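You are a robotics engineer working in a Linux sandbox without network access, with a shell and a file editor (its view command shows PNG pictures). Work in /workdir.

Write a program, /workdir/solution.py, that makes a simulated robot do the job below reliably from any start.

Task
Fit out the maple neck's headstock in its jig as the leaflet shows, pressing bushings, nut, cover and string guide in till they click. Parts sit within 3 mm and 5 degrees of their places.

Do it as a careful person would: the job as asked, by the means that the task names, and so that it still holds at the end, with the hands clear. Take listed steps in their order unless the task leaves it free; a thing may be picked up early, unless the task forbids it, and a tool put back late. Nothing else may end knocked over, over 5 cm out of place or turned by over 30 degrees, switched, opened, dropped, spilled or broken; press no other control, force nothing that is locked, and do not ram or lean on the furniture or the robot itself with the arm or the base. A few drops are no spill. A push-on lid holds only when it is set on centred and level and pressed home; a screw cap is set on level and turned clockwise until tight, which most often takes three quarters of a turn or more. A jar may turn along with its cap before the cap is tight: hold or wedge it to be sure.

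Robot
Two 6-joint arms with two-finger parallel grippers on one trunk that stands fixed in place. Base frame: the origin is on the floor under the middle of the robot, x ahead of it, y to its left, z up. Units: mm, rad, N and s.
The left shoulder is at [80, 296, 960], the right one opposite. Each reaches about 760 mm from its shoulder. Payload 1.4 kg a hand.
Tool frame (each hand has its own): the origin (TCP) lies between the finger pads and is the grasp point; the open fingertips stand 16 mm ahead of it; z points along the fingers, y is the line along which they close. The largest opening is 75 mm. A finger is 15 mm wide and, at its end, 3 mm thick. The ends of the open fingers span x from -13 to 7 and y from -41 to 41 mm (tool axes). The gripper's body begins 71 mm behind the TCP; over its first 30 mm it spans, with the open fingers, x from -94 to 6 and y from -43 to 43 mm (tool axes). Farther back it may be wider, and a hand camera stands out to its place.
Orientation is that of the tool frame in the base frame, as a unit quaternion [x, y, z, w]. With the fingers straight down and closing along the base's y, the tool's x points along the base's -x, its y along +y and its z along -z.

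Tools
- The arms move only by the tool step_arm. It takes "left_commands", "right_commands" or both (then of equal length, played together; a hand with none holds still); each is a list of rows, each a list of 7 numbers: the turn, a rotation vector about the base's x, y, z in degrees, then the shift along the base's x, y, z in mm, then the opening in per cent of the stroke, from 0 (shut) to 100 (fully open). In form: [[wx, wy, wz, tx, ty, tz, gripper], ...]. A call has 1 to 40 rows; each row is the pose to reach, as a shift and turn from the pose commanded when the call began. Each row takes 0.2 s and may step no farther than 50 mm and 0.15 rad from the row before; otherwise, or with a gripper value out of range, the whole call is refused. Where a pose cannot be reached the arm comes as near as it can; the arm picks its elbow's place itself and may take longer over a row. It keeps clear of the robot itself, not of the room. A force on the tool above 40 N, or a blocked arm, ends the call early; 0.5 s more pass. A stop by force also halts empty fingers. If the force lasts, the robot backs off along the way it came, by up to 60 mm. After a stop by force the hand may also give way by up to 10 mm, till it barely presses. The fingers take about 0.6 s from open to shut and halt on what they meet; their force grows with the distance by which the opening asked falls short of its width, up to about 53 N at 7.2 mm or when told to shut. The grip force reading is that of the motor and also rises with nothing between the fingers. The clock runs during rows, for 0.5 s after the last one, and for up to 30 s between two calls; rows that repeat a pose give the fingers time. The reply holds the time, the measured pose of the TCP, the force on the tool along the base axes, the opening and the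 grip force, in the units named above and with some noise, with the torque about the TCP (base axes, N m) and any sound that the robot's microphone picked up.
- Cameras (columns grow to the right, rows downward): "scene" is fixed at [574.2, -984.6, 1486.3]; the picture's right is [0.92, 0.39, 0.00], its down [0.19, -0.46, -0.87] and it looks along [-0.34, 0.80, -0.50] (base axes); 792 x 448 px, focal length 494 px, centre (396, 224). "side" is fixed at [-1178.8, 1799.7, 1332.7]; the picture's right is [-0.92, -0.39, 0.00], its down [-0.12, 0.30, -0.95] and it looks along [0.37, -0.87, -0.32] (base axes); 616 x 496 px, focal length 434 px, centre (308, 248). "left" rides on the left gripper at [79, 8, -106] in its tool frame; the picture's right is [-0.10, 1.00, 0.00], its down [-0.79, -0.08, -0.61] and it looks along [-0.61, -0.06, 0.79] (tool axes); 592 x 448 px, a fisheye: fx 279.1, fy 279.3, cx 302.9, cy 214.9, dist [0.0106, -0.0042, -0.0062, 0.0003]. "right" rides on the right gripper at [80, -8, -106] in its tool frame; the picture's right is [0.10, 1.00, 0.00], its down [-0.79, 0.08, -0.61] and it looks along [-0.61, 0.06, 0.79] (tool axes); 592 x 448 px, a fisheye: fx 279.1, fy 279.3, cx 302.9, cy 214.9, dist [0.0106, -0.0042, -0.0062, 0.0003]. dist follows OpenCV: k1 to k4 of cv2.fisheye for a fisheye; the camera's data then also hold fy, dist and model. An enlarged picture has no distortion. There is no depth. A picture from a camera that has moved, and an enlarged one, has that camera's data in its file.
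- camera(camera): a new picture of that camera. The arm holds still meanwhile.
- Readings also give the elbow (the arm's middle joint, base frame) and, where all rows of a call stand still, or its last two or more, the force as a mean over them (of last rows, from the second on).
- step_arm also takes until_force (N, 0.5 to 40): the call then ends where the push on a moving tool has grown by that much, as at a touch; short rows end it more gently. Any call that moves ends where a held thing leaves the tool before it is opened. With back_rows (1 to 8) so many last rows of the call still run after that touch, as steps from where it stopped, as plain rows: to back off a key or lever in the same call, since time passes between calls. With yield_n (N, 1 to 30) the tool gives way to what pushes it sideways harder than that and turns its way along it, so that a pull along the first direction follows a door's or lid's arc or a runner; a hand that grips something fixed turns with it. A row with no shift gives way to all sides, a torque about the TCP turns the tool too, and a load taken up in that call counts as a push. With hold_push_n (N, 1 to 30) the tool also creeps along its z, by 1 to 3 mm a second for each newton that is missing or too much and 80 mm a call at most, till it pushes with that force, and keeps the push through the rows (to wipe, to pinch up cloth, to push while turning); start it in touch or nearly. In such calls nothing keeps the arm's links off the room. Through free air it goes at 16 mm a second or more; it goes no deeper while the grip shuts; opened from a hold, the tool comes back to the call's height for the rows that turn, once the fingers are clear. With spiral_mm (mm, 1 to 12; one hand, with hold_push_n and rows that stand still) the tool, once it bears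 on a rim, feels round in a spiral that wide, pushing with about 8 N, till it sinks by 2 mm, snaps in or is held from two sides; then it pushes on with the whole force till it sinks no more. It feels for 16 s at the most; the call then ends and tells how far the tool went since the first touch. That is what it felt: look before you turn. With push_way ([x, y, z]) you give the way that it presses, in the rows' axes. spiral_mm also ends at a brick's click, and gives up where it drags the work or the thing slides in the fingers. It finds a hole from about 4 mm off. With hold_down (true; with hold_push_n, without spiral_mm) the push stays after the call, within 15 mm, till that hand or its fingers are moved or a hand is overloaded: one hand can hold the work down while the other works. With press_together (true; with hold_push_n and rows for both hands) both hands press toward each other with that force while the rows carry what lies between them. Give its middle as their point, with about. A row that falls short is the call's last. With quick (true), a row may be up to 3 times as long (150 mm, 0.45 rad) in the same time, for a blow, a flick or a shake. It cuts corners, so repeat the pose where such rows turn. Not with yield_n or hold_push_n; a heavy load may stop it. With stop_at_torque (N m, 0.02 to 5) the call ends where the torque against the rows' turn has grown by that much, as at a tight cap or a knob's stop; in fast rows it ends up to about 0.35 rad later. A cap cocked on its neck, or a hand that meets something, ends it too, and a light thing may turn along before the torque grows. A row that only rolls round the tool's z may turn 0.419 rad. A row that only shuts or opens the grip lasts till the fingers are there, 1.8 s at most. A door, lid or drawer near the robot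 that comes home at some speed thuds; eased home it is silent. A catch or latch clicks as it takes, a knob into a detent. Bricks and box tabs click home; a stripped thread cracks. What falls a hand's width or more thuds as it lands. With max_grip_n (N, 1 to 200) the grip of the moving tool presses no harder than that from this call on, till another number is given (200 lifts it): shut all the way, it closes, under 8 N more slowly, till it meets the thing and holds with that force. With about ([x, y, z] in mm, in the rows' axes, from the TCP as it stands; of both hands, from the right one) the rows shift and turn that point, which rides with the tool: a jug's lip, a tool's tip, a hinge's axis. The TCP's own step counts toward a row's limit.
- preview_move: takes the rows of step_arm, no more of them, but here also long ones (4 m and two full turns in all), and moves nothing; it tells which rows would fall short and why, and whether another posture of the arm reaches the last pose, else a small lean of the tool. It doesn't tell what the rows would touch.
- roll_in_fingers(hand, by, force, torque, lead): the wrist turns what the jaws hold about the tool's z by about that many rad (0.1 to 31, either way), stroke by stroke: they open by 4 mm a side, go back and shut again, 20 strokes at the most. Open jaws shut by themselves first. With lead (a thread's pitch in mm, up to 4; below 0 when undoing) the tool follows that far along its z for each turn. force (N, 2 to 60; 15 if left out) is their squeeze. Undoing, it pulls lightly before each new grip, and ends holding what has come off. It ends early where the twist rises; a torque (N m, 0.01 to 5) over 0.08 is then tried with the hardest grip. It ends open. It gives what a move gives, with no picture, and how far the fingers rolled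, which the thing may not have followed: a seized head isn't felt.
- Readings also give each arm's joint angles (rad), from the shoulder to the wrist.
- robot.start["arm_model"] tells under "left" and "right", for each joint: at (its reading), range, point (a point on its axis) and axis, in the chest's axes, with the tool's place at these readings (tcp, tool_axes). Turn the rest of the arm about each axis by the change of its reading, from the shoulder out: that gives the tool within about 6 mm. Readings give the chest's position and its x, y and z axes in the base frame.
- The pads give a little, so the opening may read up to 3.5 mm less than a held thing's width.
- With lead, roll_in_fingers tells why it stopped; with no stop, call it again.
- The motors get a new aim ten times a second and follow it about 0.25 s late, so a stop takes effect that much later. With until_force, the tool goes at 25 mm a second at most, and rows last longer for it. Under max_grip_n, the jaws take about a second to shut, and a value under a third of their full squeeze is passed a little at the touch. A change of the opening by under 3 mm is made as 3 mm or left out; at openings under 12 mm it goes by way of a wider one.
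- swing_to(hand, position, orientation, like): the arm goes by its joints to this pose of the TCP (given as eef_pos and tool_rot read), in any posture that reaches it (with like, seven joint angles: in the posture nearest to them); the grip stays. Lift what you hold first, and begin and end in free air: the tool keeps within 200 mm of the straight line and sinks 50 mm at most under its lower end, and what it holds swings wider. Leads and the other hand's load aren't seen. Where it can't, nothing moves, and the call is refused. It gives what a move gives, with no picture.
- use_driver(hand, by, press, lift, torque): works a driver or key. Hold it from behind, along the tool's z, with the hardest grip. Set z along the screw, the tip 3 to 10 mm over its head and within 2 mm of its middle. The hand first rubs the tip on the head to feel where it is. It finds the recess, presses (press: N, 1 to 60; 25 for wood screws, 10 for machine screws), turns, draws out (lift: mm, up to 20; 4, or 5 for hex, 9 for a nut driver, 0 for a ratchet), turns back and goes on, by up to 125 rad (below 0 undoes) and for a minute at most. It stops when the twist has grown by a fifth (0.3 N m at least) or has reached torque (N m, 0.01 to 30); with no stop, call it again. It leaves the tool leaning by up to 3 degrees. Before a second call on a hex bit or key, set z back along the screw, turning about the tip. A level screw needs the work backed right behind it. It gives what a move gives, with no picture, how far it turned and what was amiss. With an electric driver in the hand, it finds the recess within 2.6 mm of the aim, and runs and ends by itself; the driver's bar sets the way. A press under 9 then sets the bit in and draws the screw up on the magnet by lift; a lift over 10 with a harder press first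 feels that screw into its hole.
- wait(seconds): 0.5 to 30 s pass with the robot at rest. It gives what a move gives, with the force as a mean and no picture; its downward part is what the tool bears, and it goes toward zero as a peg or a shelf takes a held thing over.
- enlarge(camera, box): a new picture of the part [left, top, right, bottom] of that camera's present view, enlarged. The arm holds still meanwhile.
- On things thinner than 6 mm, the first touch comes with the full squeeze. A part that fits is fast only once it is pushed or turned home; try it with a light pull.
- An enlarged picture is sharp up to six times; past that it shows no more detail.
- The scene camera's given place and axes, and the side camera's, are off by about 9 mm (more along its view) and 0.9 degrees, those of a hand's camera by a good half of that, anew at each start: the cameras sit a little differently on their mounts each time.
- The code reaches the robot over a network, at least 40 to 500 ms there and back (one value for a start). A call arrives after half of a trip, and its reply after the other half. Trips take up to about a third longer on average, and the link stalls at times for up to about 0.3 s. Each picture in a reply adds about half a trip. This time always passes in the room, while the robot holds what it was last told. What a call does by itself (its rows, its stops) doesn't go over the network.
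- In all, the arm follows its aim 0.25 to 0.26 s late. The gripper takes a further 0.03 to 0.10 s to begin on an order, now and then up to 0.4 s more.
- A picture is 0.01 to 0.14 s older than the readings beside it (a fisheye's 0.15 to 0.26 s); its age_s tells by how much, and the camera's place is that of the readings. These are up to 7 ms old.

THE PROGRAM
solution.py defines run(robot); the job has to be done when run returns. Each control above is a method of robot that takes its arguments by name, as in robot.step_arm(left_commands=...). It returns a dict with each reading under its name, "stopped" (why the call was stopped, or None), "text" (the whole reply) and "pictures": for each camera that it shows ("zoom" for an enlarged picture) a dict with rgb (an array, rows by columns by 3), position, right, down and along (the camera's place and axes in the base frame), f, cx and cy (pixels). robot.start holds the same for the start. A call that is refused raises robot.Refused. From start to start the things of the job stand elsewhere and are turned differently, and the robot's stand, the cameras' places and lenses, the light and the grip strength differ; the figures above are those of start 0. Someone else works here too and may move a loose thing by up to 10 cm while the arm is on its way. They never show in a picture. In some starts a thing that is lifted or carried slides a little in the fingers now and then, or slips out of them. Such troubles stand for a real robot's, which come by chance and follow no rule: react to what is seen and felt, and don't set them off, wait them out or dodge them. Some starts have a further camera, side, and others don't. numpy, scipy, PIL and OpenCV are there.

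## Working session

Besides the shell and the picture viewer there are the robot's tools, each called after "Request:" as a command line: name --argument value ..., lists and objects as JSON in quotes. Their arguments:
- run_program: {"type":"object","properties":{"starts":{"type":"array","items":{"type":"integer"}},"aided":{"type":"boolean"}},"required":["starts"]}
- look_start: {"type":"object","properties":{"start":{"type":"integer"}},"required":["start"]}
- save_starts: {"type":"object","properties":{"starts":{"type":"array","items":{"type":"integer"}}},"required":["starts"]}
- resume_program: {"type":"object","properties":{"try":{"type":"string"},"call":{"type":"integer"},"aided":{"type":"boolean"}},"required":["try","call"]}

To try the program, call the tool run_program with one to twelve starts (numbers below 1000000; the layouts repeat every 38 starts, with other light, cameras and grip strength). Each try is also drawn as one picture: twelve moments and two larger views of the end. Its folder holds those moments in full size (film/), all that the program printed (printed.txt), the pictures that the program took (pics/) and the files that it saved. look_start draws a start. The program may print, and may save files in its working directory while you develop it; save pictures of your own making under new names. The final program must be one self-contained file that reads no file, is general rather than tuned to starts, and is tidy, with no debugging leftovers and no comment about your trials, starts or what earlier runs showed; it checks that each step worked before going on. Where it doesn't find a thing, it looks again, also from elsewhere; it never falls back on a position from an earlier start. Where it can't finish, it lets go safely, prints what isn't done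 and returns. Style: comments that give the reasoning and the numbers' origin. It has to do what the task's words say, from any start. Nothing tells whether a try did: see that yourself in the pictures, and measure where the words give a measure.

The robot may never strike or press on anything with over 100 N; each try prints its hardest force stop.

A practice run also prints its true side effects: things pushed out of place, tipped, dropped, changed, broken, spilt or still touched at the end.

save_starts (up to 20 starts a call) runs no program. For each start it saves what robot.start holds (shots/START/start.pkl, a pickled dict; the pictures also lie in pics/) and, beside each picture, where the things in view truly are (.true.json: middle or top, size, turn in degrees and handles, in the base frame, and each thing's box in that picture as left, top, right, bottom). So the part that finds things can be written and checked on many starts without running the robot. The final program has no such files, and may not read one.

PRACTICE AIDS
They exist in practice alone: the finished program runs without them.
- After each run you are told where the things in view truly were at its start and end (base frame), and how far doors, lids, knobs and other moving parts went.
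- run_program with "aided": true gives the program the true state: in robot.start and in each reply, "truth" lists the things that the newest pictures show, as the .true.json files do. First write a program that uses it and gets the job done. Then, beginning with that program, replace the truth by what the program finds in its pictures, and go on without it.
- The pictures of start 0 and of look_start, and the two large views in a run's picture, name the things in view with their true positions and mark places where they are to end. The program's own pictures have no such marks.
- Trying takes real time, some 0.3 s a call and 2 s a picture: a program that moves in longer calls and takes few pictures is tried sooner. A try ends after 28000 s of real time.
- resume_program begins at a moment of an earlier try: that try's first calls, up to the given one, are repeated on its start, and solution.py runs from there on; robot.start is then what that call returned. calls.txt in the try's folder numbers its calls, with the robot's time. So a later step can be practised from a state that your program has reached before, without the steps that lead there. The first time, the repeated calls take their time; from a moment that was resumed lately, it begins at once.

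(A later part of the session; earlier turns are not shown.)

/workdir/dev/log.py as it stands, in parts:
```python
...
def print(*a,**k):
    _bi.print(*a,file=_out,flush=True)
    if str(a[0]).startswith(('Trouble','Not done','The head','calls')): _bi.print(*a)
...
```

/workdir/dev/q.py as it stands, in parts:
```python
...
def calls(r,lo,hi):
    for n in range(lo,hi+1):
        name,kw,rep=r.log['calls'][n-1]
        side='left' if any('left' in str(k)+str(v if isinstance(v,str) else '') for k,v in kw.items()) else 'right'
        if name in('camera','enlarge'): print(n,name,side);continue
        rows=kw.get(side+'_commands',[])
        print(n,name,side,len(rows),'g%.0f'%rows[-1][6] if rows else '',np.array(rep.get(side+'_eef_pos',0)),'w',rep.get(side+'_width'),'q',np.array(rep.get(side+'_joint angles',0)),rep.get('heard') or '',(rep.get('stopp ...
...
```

Request:
run_program --starts '[32,33,34,35,36,37,316,318,320,325,329,333]'

```text
start 32: the program ran to its end; ended at 1341 s after 495 calls; force stops 0; side effects: none; picture: runs/063_start32/film.png
truly, at the start (base frame, mm): fretted maple neck middle [336.0, -22.0, 753.0], turned -89.0 degrees; gold machine head middle [426.0, -122.0, 760.0], turned 21.0 degrees; gold machine head middle [267.0, -156.0, 760.0], turned 7.0 degrees; gold machine head middle [418.0, -224.0, 760.0], turned -91.0 degrees; gold machine head middle [414.0, -277.0, 760.0], turned -32.0 degrees; gold machine head middle [484.0, -416.0, 760.0], turned 4.0 degrees; gold machine head middle [444.0, -347.0, 760.0], turned -91.0 degrees; gold bushing middle [421.0, 308.0, 757.0], turned -83.0 degrees; gold bushing middle [433.0, 261.0, 757.0], turned -93.0 degrees; gold bushing middle [432.0, 224.0, 757.0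], turned -91.0 degrees; gold bushing middle [434.0, 183.0, 757.0], turned -100.0 degrees; gold bushing middle [425.0, 152.0, 757.0], turned -90.0 degrees; gold bushing middle [434.0, 114.0, 757.0], turned -93.0 degrees; truss rod cover middle [425.0, 65.0, 753.0], turned -90.0 degrees; silver string guide middle [425.0, 23.0, 753.0], turned -90.0 degrees; white string nut middle [425.0, -13.0, 757.0], turned -90.0 degrees
truly, at the end (base frame, mm): fretted maple neck middle [336.0, -22.0, 753.0], turned -89.0 degrees; gold machine head middle [426.0, -122.0, 760.0], turned 21.0 degrees; gold machine head middle [267.0, -156.0, 760.0], turned 7.0 degrees; gold machine head middle [418.0, -224.0, 760.0], turned -91.0 degrees; gold machine head middle [414.0, -277.0, 760.0], turned -32.0 degrees; gold machine head middle [484.0, -416.0, 760.0], turned 4.0 degrees; gold machine head middle [444.0, -347.0, 760.0], turned -91.0 degrees; gold bushing middle [421.0, 308.0, 757.0], turned -83.0 degrees; gold bushing middle [433.0, 261.0, 757.0], turned -93.0 degrees; gold bushing middle [432.0, 224.0, 757.0], turned -91.0 degrees; gold bushing middle [434.0, 183.0, 757.0], turned -100.0 degrees; gold bushing middle [425.0, 152.0, 757.0], turned -90.0 degrees; gold bushing middle [434.0, 114.0, 757.0], turned -93.0 degrees; truss rod cover middle [425.0, 65.0, 753.0], turned -90.0 degrees; silver string guide middle [425.0, 23.0, 753.0], turned -90.0 degrees; white string nut middle [425.0, -13.0, 757.0], turned -90.0 degrees
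Trouble with finding the things: the left camera does not make out the neck.
Trouble with finding the things: the left camera does not make out the neck.
Trouble with finding the things: the left camera does not make out the neck.
Trouble with finding the things: the left camera does not make out the neck.
Trouble with finding the things: the left camera does not make out the neck.
Not done: finding the things, the machine heads, the neck, the bushings, the nut, the truss rod cover, the string guide

start 33: the program ran to its end; ended at 1340 s after 667 calls; force stops 0; side effects: none; picture: runs/063_start33/film.png
truly, at the start (base frame, mm): fretted maple neck middle [374.0, -68.0, 753.0], turned -92.0 degrees; gold machine head middle [494.0, -126.0, 760.0], turned 20.0 degrees; gold machine head middle [493.0, -199.0, 760.0], turned 32.0 degrees; gold machine head middle [496.0, -335.0, 760.0], turned -102.0 degrees; gold machine head middle [493.0, -483.0, 760.0], turned 35.0 degrees; gold machine head middle [346.0, -443.0, 760.0], turned 134.0 degrees; gold machine head middle [485.0, -405.0, 760.0], turned -4.0 degrees; gold bushing middle [483.0, 253.0, 757.0], turned -84.0 degrees; gold bushing middle [482.0, 220.0, 757.0], turned 148.0 degrees; gold bushing middle [465.0, 169.0, 757.0], turned -92.0 degrees; gold bushing middle [475.0, 139.0, 757.0], turned -90.0 degrees; gold bushing middle [475.0, 102.0, 757.0], turned -90.0 degrees; gold bushing middle [481.0, 53.0, 757.0], turned -82.0 degrees; truss rod cover middle [475.0, 15.0, 753.0], turned -90.0 degrees; silver string guide middle [475.0, -27.0, 753.0], turned -90.0 degrees; white string nut middle [475.0, -63.0, 757.0], turned -90.0 degrees
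truly, at the end (base frame, mm): fretted maple neck middle [575.0, -98.0, 784.0], turned -90.0 degrees; gold machine head middle [609.0, -353.0, 777.0], turned -90.0 degrees; gold machine head middle [541.0, -391.0, 777.0], turned 90.0 degrees; gold machine head middle [609.0, -315.0, 777.0], turned -90.0 degrees; gold machine head middle [541.0, -315.0, 777.0], turned 90.0 degrees; gold machine head middle [541.0, -353.0, 777.0], turned 90.0 degrees; gold machine head middle [609.0, -391.0, 777.0], turned -90.0 degrees; gold bushing middle [553.0, -353.0, 783.0], turned 172.0 degrees; gold bushing middle [553.0, -391.0, 783.0], turned 58.0 degrees; gold bushing middle [553.0, -315.0, 783.0], turned 178.0 degrees; gold bushing middle [595.0, -391.0, 783.0], turned -165.0 degrees; gold bushing middle [595.0, -353.0, 783.0], turned -151.0 degrees; gold bushing middle [595.0, -315.0, 783.0], turned -142.0 degrees; truss rod cover middle [574.0, -277.0, 783.0], turned -90.0 degrees; silver string guide middle [574.0, -334.0, 786.0], turned -116.0 degrees; white string nut middle [574.0, -238.0, 797.0], turned -90.0 degrees
The headstock is fitted out.

start 34: the program ran to its end; ended at 1075 s after 334 calls; force stops 0; side effects: none; picture: runs/063_start34/film.png
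truly, at the start (base frame, mm): fretted maple neck middle [311.0, -88.0, 753.0], turned -92.0 degrees; gold machine head middle [432.0, -358.0, 760.0], turned 38.0 degrees; gold machine head middle [434.0, -235.0, 760.0], turned 153.0 degrees; gold machine head middle [408.0, -288.0, 760.0], turned -89.0 degrees; gold machine head middle [401.0, -135.0, 760.0], turned 178.0 degrees; gold machine head middle [430.0, -485.0, 760.0], turned 15.0 degrees; gold machine head middle [424.0, -408.0, 760.0], turned 94.0 degrees; gold bushing middle [416.0, 264.0, 757.0], turned -92.0 degrees; gold bushing middle [412.0, 219.0, 757.0], turned -85.0 degrees; gold bushing middle [436.0, 171.0, 757.0], turned -94.0 degrees; gold bushing middle [425.0, 139.0, 757.0], turned -90.0 degrees; gold bushing middle [417.0, 100.0, 757.0], turned -92.0 degrees; gold bushing middle [438.0, 61.0, 757.0], turned -87.0 degrees; truss rod cover middle [425.0, 15.0, 753.0], turned -90.0 degrees; silver string guide middle [425.0, -27.0, 753.0], turned -90.0 degrees; white string nut middle [425.0, -63.0, 757.0], turned -90.0 degrees
truly, at the end (base frame, mm): fretted maple neck middle [311.0, -88.0, 753.0], turned -92.0 degrees; gold machine head middle [559.0, -391.0, 777.0], turned -90.0 degrees; gold machine head middle [491.0, -353.0, 777.0], turned 90.0 degrees; gold machine head middle [338.0, -251.0, 756.0], turned -147.0 degrees; gold machine head middle [559.0, -353.0, 777.0], turned -90.0 degrees; gold machine head middle [559.0, -315.0, 777.0], turned -90.0 degrees; gold machine head middle [491.0, -315.0, 777.0], turned 90.0 degrees; gold bushing middle [416.0, 264.0, 757.0], turned -92.0 degrees; gold bushing middle [412.0, 219.0, 757.0], turned -85.0 degrees; gold bushing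 middle [436.0, 171.0, 757.0], turned -94.0 degrees; gold bushing middle [425.0, 139.0, 757.0], turned -90.0 degrees; gold bushing middle [417.0, 100.0, 757.0], turned -92.0 degrees; gold bushing middle [438.0, 61.0, 757.0], turned -87.0 degrees; truss rod cover middle [425.0, 15.0, 753.0], turned -90.0 degrees; silver string guide middle [425.0, -27.0, 753.0], turned -90.0 degrees; white string nut middle [425.0, -63.0, 757.0], turned -90.0 degrees
Trouble with the machine heads: no machine head is to be found where the hands can take it.
Trouble with the machine heads: no machine head is to be found where the hands can take it.
Trouble with the machine heads: no machine head is to be found where the hands can take it.
Trouble with the machine heads: no machine head is to be found where the hands can take it.
Trouble with the machine heads: no machine head is to be found where the hands can take it.
Not done: the machine heads, the neck, the bushings, the nut, the truss rod cover, the string guide

start 35: the program ran to its end; ended at 1513 s after 760 calls; force stops 0; side effects: none; picture: runs/063_start35/film.png
truly, at the start (base frame, mm): fretted maple neck middle [416.0, -90.0, 753.0], turned -90.0 degrees; gold machine head middle [524.0, -81.0, 760.0], turned 44.0 degrees; gold machine head middle [524.0, -162.0, 760.0], turned 143.0 degrees; gold machine head middle [523.0, -254.0, 760.0], turned -3.0 degrees; gold machine head middle [573.0, -450.0, 760.0], turned -113.0 degrees; gold machine head middle [537.0, -339.0, 760.0], turned 74.0 degrees; gold machine head middle [568.0, -391.0, 760.0], turned 83.0 degrees; gold bushing middle [518.0, 313.0, 757.0], turned -96.0 degrees; gold bushing middle [518.0, 269.0, 757.0], turned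 -98.0 degrees; gold bushing middle [525.0, 226.0, 757.0], turned -90.0 degrees; gold bushing middle [515.0, 195.0, 757.0], turned -91.0 degrees; gold bushing middle [525.0, 152.0, 757.0], turned -90.0 degrees; gold bushing middle [514.0, 109.0, 757.0], turned -85.0 degrees; truss rod cover middle [525.0, 65.0, 753.0], turned -90.0 degrees; silver string guide middle [525.0, 23.0, 753.0], turned -90.0 degrees; white string nut middle [525.0, -13.0, 757.0], turned -90.0 degrees
truly, at the end (base frame, mm): fretted maple neck middle [624.0, -47.0, 784.0], turned -90.0 degrees; gold machine head middle [659.0, -341.0, 777.0], turned -90.0 degrees; gold machine head middle [591.0, -341.0, 777.0], turned 90.0 degrees; gold machine head middle [659.0, -303.0, 777.0], turned -90.0 degrees; gold machine head middle [659.0, -265.0, 777.0], turned -90.0 degrees; gold machine head middle [591.0, -303.0, 777.0], turned 90.0 degrees; gold machine head middle [591.0, -265.0, 777.0], turned 90.0 degrees; gold bushing middle [603.0, -340.0, 783.0], turned -137.0 degrees; gold bushing middle [645.0, -340.0, 783.0], turned 158.0 degrees; gold bushing middle [603.0, -264.0, 783.0], turned 165.0 degrees; gold bushing middle [603.0, -302.0, 783.0], turned -166.0 degrees; gold bushing middle [645.0, -302.0, 783.0], turned 180.0 degrees; gold bushing middle [645.0, -264.0, 783.0], turned -113.0 degrees; truss rod cover middle [624.0, -226.0, 783.0], turned -90.0 degrees; silver string guide middle [624.0, -283.0, 786.0], turned -120.0 degrees; white string nut middle [624.0, -188.0, 797.0], turned -90.0 degrees
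The headstock is fitted out.

start 36: the program ran to its end; ended at 1310 s after 682 calls; force stops 0; side effects: none; picture: runs/063_start36/film.png
truly, at the start (base frame, mm): fretted maple neck middle [254.0, -20.0, 753.0], turned -90.0 degrees; gold machine head middle [354.0, -96.0, 760.0], turned -84.0 degrees; gold machine head middle [381.0, -50.0, 760.0], turned -112.0 degrees; gold machine head middle [344.0, -180.0, 760.0], turned 91.0 degrees; gold machine head middle [354.0, -251.0, 760.0], turned -92.0 degrees; gold machine head middle [349.0, -320.0, 760.0], turned 33.0 degrees; gold machine head middle [318.0, -439.0, 760.0], turned -33.0 degrees; gold bushing middle [362.0, 309.0, 757.0], turned -94.0 degrees; gold bushing middle [371.0, 271.0, 757.0], turned -93.0 degrees; gold bushing middle [367.0, 227.0, 757.0], turned -75.0 degrees; gold bushing middle [375.0, 189.0, 757.0], turned -90.0 degrees; gold bushing middle [361.0, 152.0, 757.0], turned -90.0 degrees; gold bushing middle [367.0, 117.0, 757.0], turned -85.0 degrees; truss rod cover middle [375.0, 65.0, 753.0], turned -90.0 degrees; silver string guide middle [375.0, 23.0, 753.0], turned -90.0 degrees; white string nut middle [375.0, -13.0, 757.0], turned -90.0 degrees
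truly, at the end (base frame, mm): fretted maple neck middle [475.0, -47.0, 784.0], turned -90.0 degrees; gold machine head middle [509.0, -303.0, 777.0], turned -90.0 degrees; gold machine head middle [509.0, -341.0, 777.0], turned -90.0 degrees; gold machine head middle [441.0, -265.0, 777.0], turned 90.0 degrees; gold machine head middle [509.0, -265.0, 777.0], turned -90.0 degrees; gold machine head middle [441.0, -303.0, 777.0], turned 90.0 degrees; gold machine head middle [441.0, -341.0, 777.0], turned 90.0 degrees; gold bushing middle [454.0, -302.0, 783.0], turned 163.0 degrees; gold bushing middle [454.0, -340.0, 783.0], turned 180.0 degrees; gold bushing middle [454.0, -264.0, 783.0], turned 179.0 degrees; gold bushing middle [496.0, -340.0, 783.0], turned -178.0 degrees; gold bushing middle [496.0, -302.0, 783.0], turned -118.0 degrees; gold bushing middle [496.0, -264.0, 783.0], turned -102.0 degrees; truss rod cover middle [475.0, -226.0, 783.0], turned -90.0 degrees; silver string guide middle [475.0, -283.0, 786.0], turned -134.0 degrees; white string nut middle [475.0, -187.0, 797.0], turned -90.0 degrees
The headstock is fitted out.

start 37: the program ran to its end; ended at 1321 s after 700 calls; force stops 0; side effects: none; picture: runs/063_start37/film.png
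truly, at the start (base frame, mm): fretted maple neck middle [313.0, -82.0, 753.0], turned -91.0 degrees; gold machine head middle [475.0, -44.0, 760.0], turned 180.0 degrees; gold machine head middle [413.0, -196.0, 760.0], turned -73.0 degrees; gold machine head middle [476.0, -474.0, 760.0], turned 71.0 degrees; gold machine head middle [424.0, -311.0, 760.0], turned 171.0 degrees; gold machine head middle [405.0, -139.0, 760.0], turned -70.0 degrees; gold machine head middle [392.0, -448.0, 760.0], turned 176.0 degrees; gold bushing middle [414.0, 262.0, 757.0], turned -90.0 degrees; gold bushing middle [436.0, 230.0, 757.0], turned -90.0 degrees; gold bushing middle [432.0, 180.0, 757.0], turned -81.0 degrees; gold bushing middle [428.0, 148.0, 757.0], turned -102.0 degrees; gold bushing middle [425.0, 102.0, 757.0], turned -90.0 degrees; gold bushing middle [417.0, 60.0, 757.0], turned -94.0 degrees; truss rod cover middle [425.0, 15.0, 753.0], turned -90.0 degrees; silver string guide middle [425.0, -27.0, 753.0], turned -90.0 degrees; white string nut middle [425.0, -63.0, 757.0], turned -90.0 degrees
truly, at the end (base frame, mm): fretted maple neck middle [525.0, -97.0, 784.0], turned -90.0 degrees; gold machine head middle [491.0, -391.0, 777.0], turned 90.0 degrees; gold machine head middle [559.0, -315.0, 777.0], turned -90.0 degrees; gold machine head middle [491.0, -315.0, 777.0], turned 90.0 degrees; gold machine head middle [491.0, -353.0, 777.0], turned 90.0 degrees; gold machine head middle [559.0, -353.0, 777.0], turned -90.0 degrees; gold machine head middle [559.0, -391.0, 777.0], turned -90.0 degrees; gold bushing middle [504.0, -352.0, 783.0], turned -135.0 degrees; gold bushing middle [504.0, -390.0, 783.0], turned -74.0 degrees; gold bushing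 middle [504.0, -314.0, 783.0], turned -125.0 degrees; gold bushing middle [546.0, -390.0, 783.0], turned -147.0 degrees; gold bushing middle [546.0, -352.0, 783.0], turned -134.0 degrees; gold bushing middle [546.0, -314.0, 783.0], turned -122.0 degrees; truss rod cover middle [525.0, -276.0, 783.0], turned -90.0 degrees; silver string guide middle [525.0, -333.0, 786.0], turned -119.0 degrees; white string nut middle [525.0, -237.0, 797.0], turned -90.0 degrees
The headstock is fitted out.

start 316: the program ran to its end; ended at 1366 s after 720 calls; force stops 0; side effects: none; picture: runs/063_start316/film.png
truly, at the start (base frame, mm): fretted maple neck middle [329.0, -32.0, 753.0], turned -90.0 degrees; gold machine head middle [441.0, -13.0, 760.0], turned 35.0 degrees; gold machine head middle [457.0, -152.0, 760.0], turned 73.0 degrees; gold machine head middle [406.0, -230.0, 760.0], turned 166.0 degrees; gold machine head middle [433.0, -374.0, 760.0], turned 18.0 degrees; gold machine head middle [414.0, -91.0, 760.0], turned -73.0 degrees; gold machine head middle [441.0, -283.0, 760.0], turned -83.0 degrees; gold bushing middle [431.0, 360.0, 757.0], turned -143.0 degrees; gold bushing middle [424.0, 323.0, 757.0], turned -93.0 degrees; gold bushing middle [425.0, 286.0, 757.0], turned -84.0 degrees; gold bushing middle [425.0, 239.0, 757.0], turned -90.0 degrees; gold bushing middle [434.0, 196.0, 757.0], turned -92.0 degrees; gold bushing middle [426.0, 155.0, 757.0], turned -90.0 degrees; truss rod cover middle [425.0, 115.0, 753.0], turned -90.0 degrees; silver string guide middle [425.0, 73.0, 753.0], turned -90.0 degrees; white string nut middle [425.0, 37.0, 757.0], turned -90.0 degrees
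truly, at the end (base frame, mm): fretted maple neck middle [525.0, 2.0, 784.0], turned -90.0 degrees; gold machine head middle [559.0, -291.0, 777.0], turned -90.0 degrees; gold machine head middle [491.0, -215.0, 777.0], turned 90.0 degrees; gold machine head middle [491.0, -291.0, 777.0], turned 90.0 degrees; gold machine head middle [491.0, -253.0, 777.0], turned 90.0 degrees; gold machine head middle [559.0, -215.0, 777.0], turned -90.0 degrees; gold machine head middle [559.0, -253.0, 777.0], turned -90.0 degrees; gold bushing middle [505.0, -215.0, 783.0], turned 85.0 degrees; gold bushing middle [505.0, -291.0, 783.0], turned -153.0 degrees; gold bushing middle [505.0, -253.0, 783.0], turned -128.0 degrees; gold bushing middle [547.0, -291.0, 783.0], turned -179.0 degrees; gold bushing middle [547.0, -253.0, 783.0], turned 180.0 degrees; gold bushing middle [547.0, -215.0, 783.0], turned -151.0 degrees; truss rod cover middle [526.0, -177.0, 783.0], turned -89.0 degrees; silver string guide middle [526.0, -234.0, 786.0], turned -135.0 degrees; white string nut middle [526.0, -138.0, 797.0], turned -90.0 degrees
The headstock is fitted out.

start 318: the program ran to its end; ended at 1621 s after 787 calls; force stops 0; side effects: none; picture: runs/063_start318/film.png
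truly, at the start (base frame, mm): fretted maple neck middle [434.0, 32.0, 753.0], turned -91.0 degrees; gold machine head middle [524.0, -58.0, 760.0], turned -109.0 degrees; gold machine head middle [554.0, -157.0, 760.0], turned -178.0 degrees; gold machine head middle [536.0, -5.0, 760.0], turned -80.0 degrees; gold machine head middle [527.0, -208.0, 760.0], turned 96.0 degrees; gold machine head middle [512.0, -323.0, 760.0], turned -154.0 degrees; gold machine head middle [435.0, -393.0, 760.0], turned -151.0 degrees; gold bushing middle [518.0, 356.0, 757.0], turned -76.0 degrees; gold bushing middle [525.0, 312.0, 757.0], turned -88.0 degrees; gold bushing middle [529.0, 283.0, 757.0], turned -99.0 degrees; gold bushing middle [535.0, 245.0, 757.0], turned -90.0 degrees; gold bushing middle [525.0, 202.0, 757.0], turned -90.0 degrees; gold bushing middle [517.0, 159.0, 757.0], turned -74.0 degrees; truss rod cover middle [525.0, 115.0, 753.0], turned -90.0 degrees; white string nut middle [525.0, 37.0, 757.0], turned -90.0 degrees; black lead middle [440.0, -495.0, 743.0]
truly, at the end (base frame, mm): fretted maple neck middle [625.0, 3.0, 784.0], turned -90.0 degrees; gold machine head middle [659.0, -291.0, 777.0], turned -90.0 degrees; gold machine head middle [591.0, -253.0, 777.0], turned 90.0 degrees; gold machine head middle [659.0, -215.0, 777.0], turned -90.0 degrees; gold machine head middle [591.0, -215.0, 777.0], turned 90.0 degrees; gold machine head middle [591.0, -291.0, 777.0], turned 90.0 degrees; gold machine head middle [659.0, -253.0, 777.0], turned -90.0 degrees; gold bushing middle [646.0, -252.0, 783.0], turned -168.0 degrees; gold bushing middle [604.0, -252.0, 783.0], turned -135.0 degrees; gold bushing middle [604.0, -290.0, 783.0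], turned 140.0 degrees; gold bushing middle [646.0, -290.0, 783.0], turned 150.0 degrees; gold bushing middle [646.0, -214.0, 783.0], turned -150.0 degrees; gold bushing middle [604.0, -214.0, 783.0], turned -178.0 degrees; truss rod cover middle [625.0, -176.0, 783.0], turned -90.0 degrees; silver string guide middle [625.0, -233.0, 786.0], turned -135.0 degrees; white string nut middle [625.0, -137.0, 797.0], turned -90.0 degrees
The headstock is fitted out.

start 320: the program ran to its end; ended at 1513 s after 683 calls; force stops 0; side effects: none; picture: runs/063_start320/film.png
truly, at the start (base frame, mm): fretted maple neck middle [314.0, 1.0, 753.0], turned -89.0 degrees; gold machine head middle [412.0, -97.0, 760.0], turned -89.0 degrees; gold machine head middle [432.0, -156.0, 760.0], turned -90.0 degrees; gold machine head middle [429.0, -240.0, 760.0], turned 27.0 degrees; gold machine head middle [415.0, -396.0, 760.0], turned -105.0 degrees; gold machine head middle [412.0, -312.0, 760.0], turned -99.0 degrees; gold machine head middle [438.0, -353.0, 760.0], turned -89.0 degrees; gold bushing middle [434.0, 308.0, 757.0], turned -94.0 degrees; gold bushing middle [431.0, 275.0, 757.0], turned -101.0 degrees; gold bushing middle [425.0, 226.0, 757.0], turned -90.0 degrees; gold bushing middle [416.0, 196.0, 757.0], turned -92.0 degrees; gold bushing middle [431.0, 165.0, 757.0], turned -100.0 degrees; gold bushing middle [417.0, 119.0, 757.0], turned -96.0 degrees; truss rod cover middle [425.0, 65.0, 753.0], turned -90.0 degrees; silver string guide middle [425.0, 23.0, 753.0], turned -90.0 degrees; white string nut middle [425.0, -13.0, 757.0], turned -90.0 degrees
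truly, at the end (base frame, mm): fretted maple neck middle [525.0, -47.0, 784.0], turned -90.0 degrees; gold machine head middle [491.0, -303.0, 777.0], turned 90.0 degrees; gold machine head middle [491.0, -341.0, 777.0], turned 90.0 degrees; gold machine head middle [491.0, -265.0, 777.0], turned 90.0 degrees; gold machine head middle [559.0, -265.0, 777.0], turned -90.0 degrees; gold machine head middle [559.0, -303.0, 777.0], turned -90.0 degrees; gold machine head middle [559.0, -341.0, 777.0], turned -90.0 degrees; gold bushing middle [545.0, -340.0, 783.0], turned 149.0 degrees; gold bushing middle [503.0, -340.0, 783.0], turned 94.0 degrees; gold bushing middle [503.0, -264.0, 783.0], turned 150.0 degrees; gold bushing middle [503.0, -302.0, 783.0], turned 178.0 degrees; gold bushing middle [545.0, -302.0, 783.0], turned -128.0 degrees; gold bushing middle [545.0, -264.0, 783.0], turned -79.0 degrees; truss rod cover middle [524.0, -226.0, 783.0], turned -90.0 degrees; silver string guide middle [524.0, -283.0, 786.0], turned -134.0 degrees; white string nut middle [524.0, -187.0, 797.0], turned -90.0 degrees
The headstock is fitted out.

start 325: the program ran to its end; ended at 1698 s after 766 calls; force stops 0; side effects: none; picture: runs/063_start325/film.png
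truly, at the start (base frame, mm): fretted maple neck middle [315.0, 37.0, 753.0], turned -91.0 degrees; gold machine head middle [431.0, -23.0, 760.0], turned 107.0 degrees; gold machine head middle [421.0, -79.0, 760.0], turned -96.0 degrees; gold machine head middle [412.0, -129.0, 760.0], turned -81.0 degrees; gold machine head middle [357.0, -369.0, 760.0], turned 67.0 degrees; gold machine head middle [412.0, -242.0, 760.0], turned -111.0 degrees; gold machine head middle [523.0, -378.0, 760.0], turned -47.0 degrees; gold bushing middle [422.0, 357.0, 757.0], turned -86.0 degrees; gold bushing middle [425.0, 313.0, 757.0], turned -90.0 degrees; gold bushing middle [414.0, 277.0, 757.0], turned -85.0 degrees; gold bushing middle [414.0, 242.0, 757.0], turned -90.0 degrees; gold bushing middle [420.0, 195.0, 757.0], turned -83.0 degrees; gold bushing middle [436.0, 153.0, 757.0], turned -93.0 degrees; truss rod cover middle [425.0, 115.0, 753.0], turned -90.0 degrees; silver string guide middle [425.0, 73.0, 753.0], turned -90.0 degrees; white string nut middle [425.0, 37.0, 757.0], turned -90.0 degrees
truly, at the end (base frame, mm): fretted maple neck middle [525.0, 3.0, 784.0], turned -90.0 degrees; gold machine head middle [491.0, -253.0, 777.0], turned 90.0 degrees; gold machine head middle [559.0, -291.0, 777.0], turned -90.0 degrees; gold machine head middle [559.0, -215.0, 777.0], turned -90.0 degrees; gold machine head middle [491.0, -215.0, 777.0], turned 90.0 degrees; gold machine head middle [559.0, -253.0, 777.0], turned -90.0 degrees; gold machine head middle [491.0, -291.0, 777.0], turned 90.0 degrees; gold bushing middle [504.0, -290.0, 783.0], turned -176.0 degrees; gold bushing middle [546.0, -214.0, 783.0], turned 165.0 degrees; gold bushing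 middle [546.0, -252.0, 783.0], turned -175.0 degrees; gold bushing middle [546.0, -290.0, 783.0], turned -179.0 degrees; gold bushing middle [504.0, -252.0, 783.0], turned 129.0 degrees; gold bushing middle [504.0, -214.0, 783.0], turned -169.0 degrees; truss rod cover middle [525.0, -176.0, 783.0], turned -90.0 degrees; silver string guide middle [525.0, -233.0, 786.0], turned -134.0 degrees; white string nut middle [525.0, -137.0, 797.0], turned -90.0 degrees
The headstock is fitted out.

start 329: the program ran to its end; ended at 1470 s after 789 calls; force stops 0; side effects: none; picture: runs/063_start329/film.png
truly, at the start (base frame, mm): fretted maple neck middle [415.0, 14.0, 753.0], turned -90.0 degrees; gold machine head middle [513.0, -34.0, 760.0], turned -69.0 degrees; gold machine head middle [541.0, -86.0, 760.0], turned 102.0 degrees; gold machine head middle [532.0, -152.0, 760.0], turned -94.0 degrees; gold machine head middle [454.0, -348.0, 760.0], turned 111.0 degrees; gold machine head middle [496.0, -212.0, 760.0], turned -12.0 degrees; gold machine head middle [536.0, -349.0, 760.0], turned -104.0 degrees; gold bushing middle [534.0, 348.0, 757.0], turned -86.0 degrees; gold bushing middle [517.0, 307.0, 757.0], turned -86.0 degrees; gold bushing middle [536.0, 271.0, 757.0], turned -87.0 degrees; gold bushing middle [525.0, 239.0, 757.0], turned -90.0 degrees; gold bushing middle [538.0, 200.0, 757.0], turned -91.0 degrees; gold bushing middle [525.0, 166.0, 757.0], turned -74.0 degrees; truss rod cover middle [525.0, 115.0, 753.0], turned -90.0 degrees; silver string guide middle [525.0, 73.0, 753.0], turned -90.0 degrees; white string nut middle [525.0, 47.0, 757.0], turned -92.0 degrees
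truly, at the end (base frame, mm): fretted maple neck middle [625.0, 3.0, 784.0], turned -90.0 degrees; gold machine head middle [659.0, -290.0, 777.0], turned -90.0 degrees; gold machine head middle [591.0, -214.0, 777.0], turned 90.0 degrees; gold machine head middle [659.0, -252.0, 777.0], turned -90.0 degrees; gold machine head middle [591.0, -252.0, 777.0], turned 90.0 degrees; gold machine head middle [591.0, -290.0, 777.0], turned 90.0 degrees; gold machine head middle [659.0, -214.0, 777.0], turned -90.0 degrees; gold bushing middle [646.0, -290.0, 783.0], turned 159.0 degrees; gold bushing middle [604.0, -214.0, 783.0], turned 165.0 degrees; gold bushing middle [604.0, -290.0, 783.0], turned -132.0 degrees; gold bushing middle [604.0, -252.0, 783.0], turned -120.0 degrees; gold bushing middle [646.0, -252.0, 783.0], turned 164.0 degrees; gold bushing middle [646.0, -214.0, 783.0], turned -170.0 degrees; truss rod cover middle [625.0, -176.0, 783.0], turned -91.0 degrees; silver string guide middle [625.0, -233.0, 786.0], turned -136.0 degrees; white string nut middle [625.0, -137.0, 797.0], turned -90.0 degrees
The headstock is fitted out.

start 333: the program ran to its end; ended at 1359 s after 738 calls; force stops 0; side effects: none; picture: runs/063_start333/film.png
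truly, at the start (base frame, mm): fretted maple neck middle [383.0, -2.0, 753.0], turned -91.0 degrees; gold machine head middle [487.0, -83.0, 760.0], turned 139.0 degrees; gold machine head middle [464.0, -291.0, 760.0], turned 84.0 degrees; gold machine head middle [512.0, -157.0, 760.0], turned 7.0 degrees; gold machine head middle [468.0, -237.0, 760.0], turned -84.0 degrees; gold machine head middle [617.0, -404.0, 760.0], turned -34.0 degrees; gold machine head middle [480.0, -367.0, 760.0], turned 29.0 degrees; gold bushing middle [483.0, 299.0, 757.0], turned -84.0 degrees; gold bushing middle [475.0, 263.0, 757.0], turned -90.0 degrees; gold bushing middle [475.0, 226.0, 757.0], turned -90.0 degrees; gold bushing middle [475.0, 189.0, 757.0], turned -90.0 degrees; gold bushing middle [483.0, 151.0, 757.0], turned -94.0 degrees; gold bushing middle [469.0, 106.0, 757.0], turned -76.0 degrees; truss rod cover middle [475.0, 65.0, 753.0], turned -90.0 degrees; white string nut middle [475.0, -13.0, 757.0], turned -90.0 degrees
truly, at the end (base frame, mm): fretted maple neck middle [575.0, -47.0, 784.0], turned -90.0 degrees; gold machine head middle [541.0, -302.0, 777.0], turned 90.0 degrees; gold machine head middle [541.0, -264.0, 777.0], turned 90.0 degrees; gold machine head middle [609.0, -302.0, 777.0], turned -90.0 degrees; gold machine head middle [609.0, -264.0, 777.0], turned -90.0 degrees; gold machine head middle [541.0, -340.0, 777.0], turned 90.0 degrees; gold machine head middle [609.0, -340.0, 777.0], turned -90.0 degrees; gold bushing middle [596.0, -302.0, 783.0], turned 143.0 degrees; gold bushing middle [554.0, -340.0, 783.0], turned 106.0 degrees; gold bushing middle [554.0, -264.0, 783.0], turned -150.0 degrees; gold bushing middle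 [596.0, -340.0, 783.0], turned -173.0 degrees; gold bushing middle [554.0, -302.0, 783.0], turned -106.0 degrees; gold bushing middle [596.0, -264.0, 783.0], turned -166.0 degrees; truss rod cover middle [575.0, -226.0, 783.0], turned -90.0 degrees; silver string guide middle [575.0, -283.0, 786.0], turned -135.0 degrees; white string nut middle [575.0, -187.0, 797.0], turned -90.0 degrees
The headstock is fitted out.
```

View /workdir/runs/063_start32/film.png

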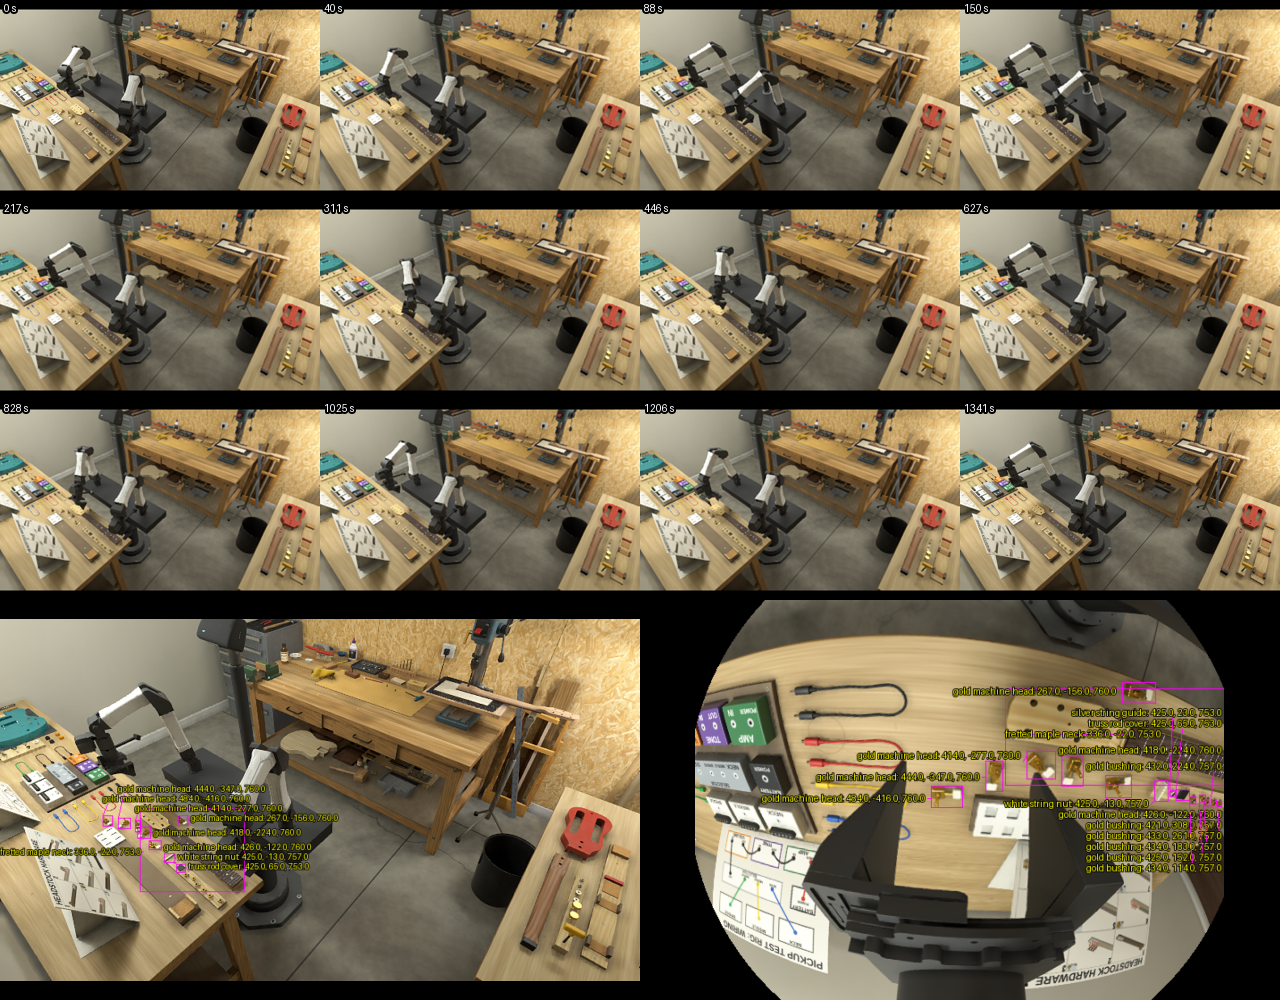

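```bash
cd /workdir; ls runs/063_start32/pics/*.png | head -50 | xargs -n1 basename | tr '\n' ' '; cat dev/pics.py; grep -n "enlarge\|camera" runs/063_start32/calls.txt | head -40 | tr '\n' ';'
```

```text
000_left.png 000_right.png 000_scene.png 000_side.png 005_right.png 007_zoom.png 010_zoom.png 013_zoom.png 016_zoom.png 019_zoom.png 022_zoom.png 024_zoom.png 027_right.png 029_zoom.png 032_zoom.png 035_zoom.png 037_zoom.png 040_zoom.png 042_zoom.png 046_zoom.png 049_zoom.png 053_right.png 056_zoom.png 058_zoom.png 062_zoom.png 064_zoom.png 067_zoom.png 070_zoom.png 072_zoom.png 076_zoom.png 078_zoom.png 083_right.png 085_zoom.png 088_zoom.png 090_zoom.png 093_zoom.png 095_zoom.png 098_zoom.png 100_zoom.png 104_zoom.png 106_zoom.png 110_right.png 112_zoom.png 115_zoom.png 117_zoom.png 119_zoom.png 122_zoom.png 124_zoom.png 126_zoom.png 132_right.png import sys,glob,os
from PIL import Image,ImageDraw
d=sys.argv[1];want=[int(a) for a in sys.argv[4:]];cols,size=int(sys.argv[2]),int(sys.argv[3])
ns=[int(l.split()[0]) for l in open(d+'/calls.txt') if l.split()[-1] in('enlarge','camera')]
fs=[f for f in sorted(glob.glob(d+'/pics/*.png'),key=lambda f:int(os.path.basename(f).split('_')[0])) if not os.path.basename(f).startswith('000_')]
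F=dict(zip(ns,fs))
if len(want)==2: want=[n for n in ns if want[0]<=n<=want[1]]
M=Image.new('RGB',(cols*size,(len(want)+cols-1)//cols*size))
for k,n in enumerate(want):
    im=Image.open(F[n]).convert('RGB').resize((size,size),Image.LANCZOS);ImageDraw.Draw(im).text((3,3),str(n),fill='red');M.paste(im,(k%cols*size,k//cols*size))
M.save('v/a.png');print(len(ns),len(fs),want)
4:4 6.3 s camera;6:6 10.1 s enlarge;8:8 15.3 s enlarge;10:10 21.3 s enlarge;12:12 26.4 s enlarge;14:14 32.0 s enlarge;16:16 40.1 s enlarge;18:18 44.8 s enlarge;20:20 49.9 s camera;22:22 53.3 s enlarge;24:24 58.6 s enlarge;26:26 64.3 s enlarge;28:28 68.8 s enlarge;30:30 72.8 s enlarge;32:32 76.8 s enlarge;35:35 84.5 s enlarge;37:37 88.3 s enlarge;40:40 96.6 s camera;42:42 101.8 s enlarge;44:44 107.1 s enlarge;46:46 113.2 s enlarge;48:48 118.3 s enlarge;50:50 124.0 s enlarge;52:52 132.2 s enlarge;54:54 136.9 s enlarge;57:57 146.2 s enlarge;59:59 150.1 s enlarge;62:62 158.3 s camera;64:64 163.5 s enlarge;66:66 168.8 s enlarge;68:68 174.9 s enlarge;70:70 180.1 s enlarge;72:72 185.8 s enlarge;74:74 194.0 s enlarge;76:76 198.8 s enlarge;79:79 208.1 s enlarge;81:81 211.9 s enlarge;84:84 220.2 s camera;86:86 225.7 s enlarge;88:88 231.1 s enlarge;
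```

```bash
cd /workdir; python3 dev/pics.py runs/063_start32 3 420 35 37 57 59 30 32
```

```text
225 225 [35, 37, 57, 59, 30, 32]
```

View /workdir/v/a.png

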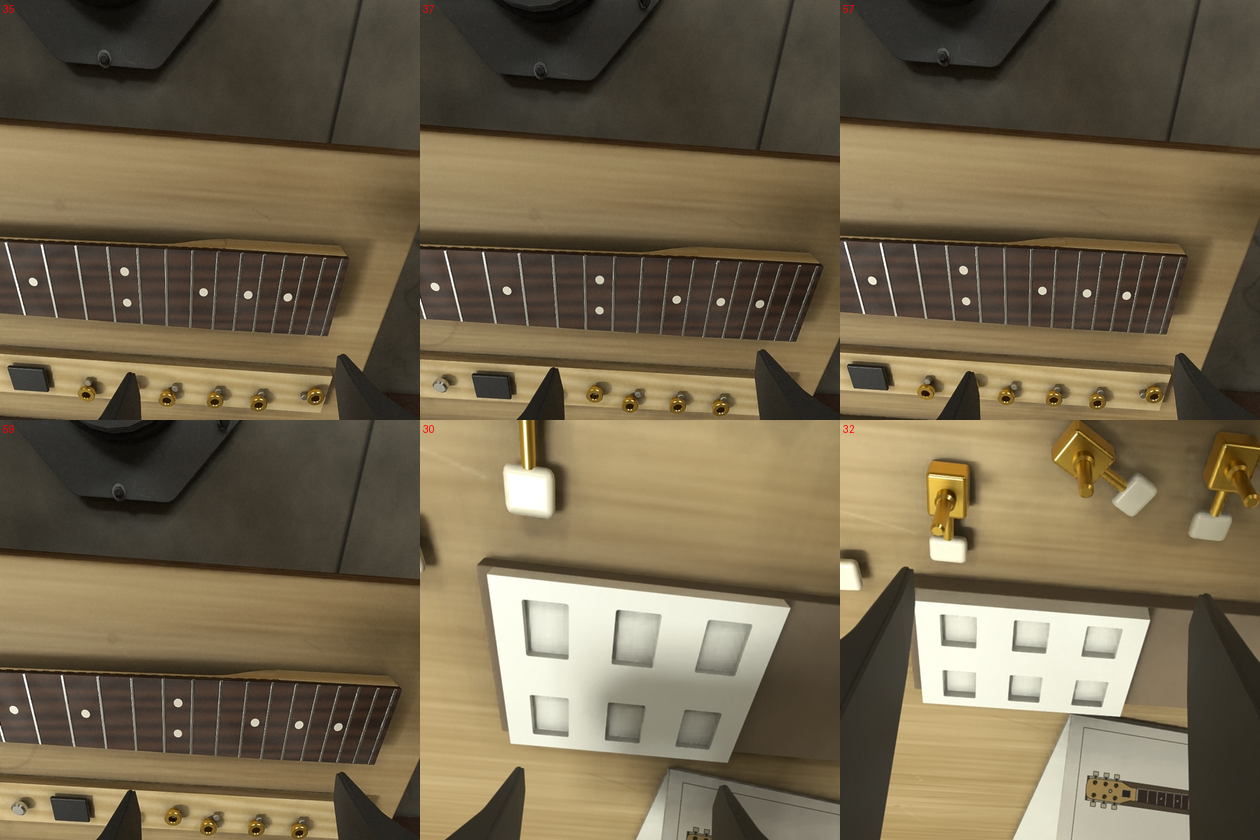

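```bash
cd /workdir; python3 - <<'E'
L=[l.split() for l in open('runs/063_start34/calls.txt')]
print(' '.join(l[0]+('c' if l[-1]=='camera' else '') for l in L if l[-1] in('enlarge','camera')))
E
python3 dev/pics.py runs/063_start34 7 180 84 215
```

```text
4c 6 8 10 12 14 16 18 20c 22 24 26 28 30 32 35 37 39 41 43 45 47 49 51 53 55 57 59 60 61 63 64 65 67 68 69 72c 73 74 75 76 77 78 80 93 95c 96 97 98 99 100 101 102 103 104 105 106 107 108 109 110 111 112 114 116 118 125 134 136 143 152 154 160 169 171 177 187 189 195 204 206 208c 209 210 211 212 213 214 215 216 217 218 219 220 221 222 223 224 225 227 229 232 234c 235 236 237 238 239 240 241 242 243 244 245 246 247 248 249 250 251 253 255 258 260c 261 262 263 264 265 266 267 268 269 270 271 272 273 274 275 276 277 279 281 284 286c 287 288 289 290 291 292 293 294 295 296 297 298 299 300 301 302 303 305 307 310 312c 313 314 315 316 317 318 319 320 321 322 323 324 325 326 327 328 329 331 333
185 185 [93, 95, 96, 97, 98, 99, 100, 101, 102, 103, 104, 105, 106, 107, 108, 109, 110, 111, 112, 114, 116, 118, 125, 134, 136, 143, 152, 154, 160, 169, 171, 177, 187, 189, 195, 204, 206, 208, 209, 210, 211, 212, 213, 214, 215]
```

View /workdir/v/a.png

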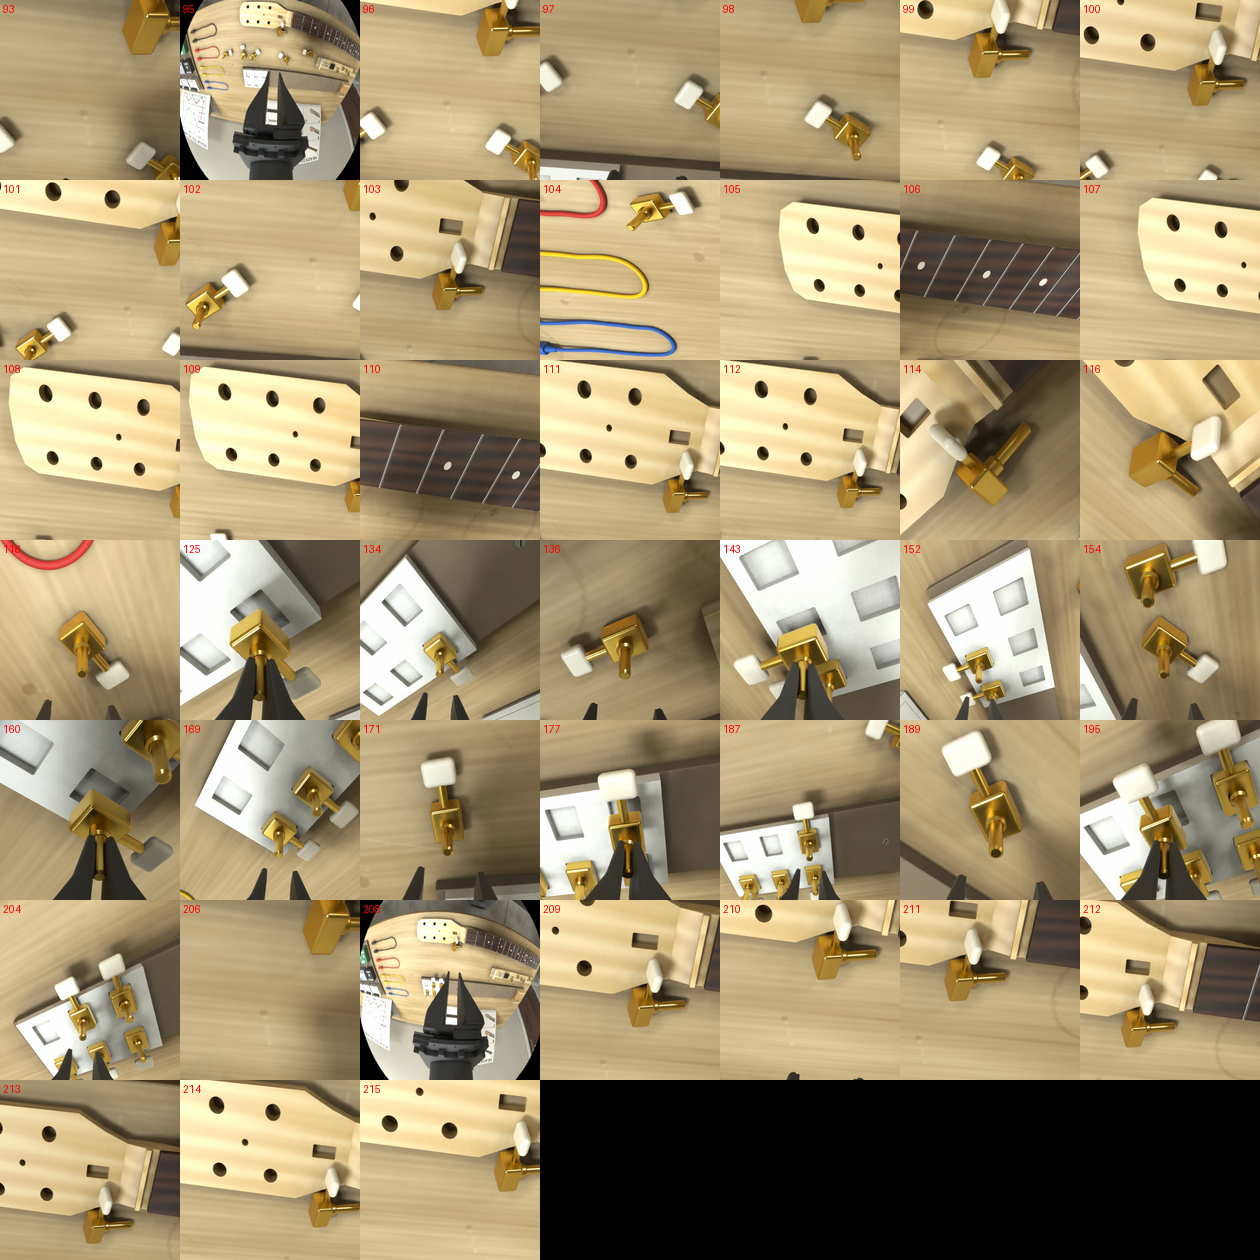

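```bash
cd /workdir; sed -n 78,95p runs/063_start34/calls.txt | cut -c1-200; ls runs/063_start34 runs/063_start34/film; python3 dev/pics.py runs/063_start34 3 420 80 93 114 116 227 229
```

```text
78 174.1 s enlarge
79 179.9 s step_arm
80 180.3 s enlarge
81 182.4 s step_arm
82 184.5 s step_arm
83 186.4 s step_arm
84 187.6 s step_arm
85 189.9 s step_arm
86 191.8 s step_arm
87 192.9 s swing_to
88 194.0 s swing_to
89 196.9 s step_arm
90 198.1 s step_arm
91 200.8 s step_arm
92 203.9 s step_arm
93 204.2 s enlarge
94 207.9 s step_arm
95 208.3 s camera
runs/063_start34:
calls.txt
film
film.png
pics
printed.txt
solution.py

runs/063_start34/film:
00_0s.png
01_41s.png
02_79s.png
03_117s.png
04_174s.png
05_247s.png
06_324s.png
07_454s.png
08_638s.png
09_790s.png
10_926s.png
11_1075s.png
185 185 [80, 93, 114, 116, 227, 229]
```

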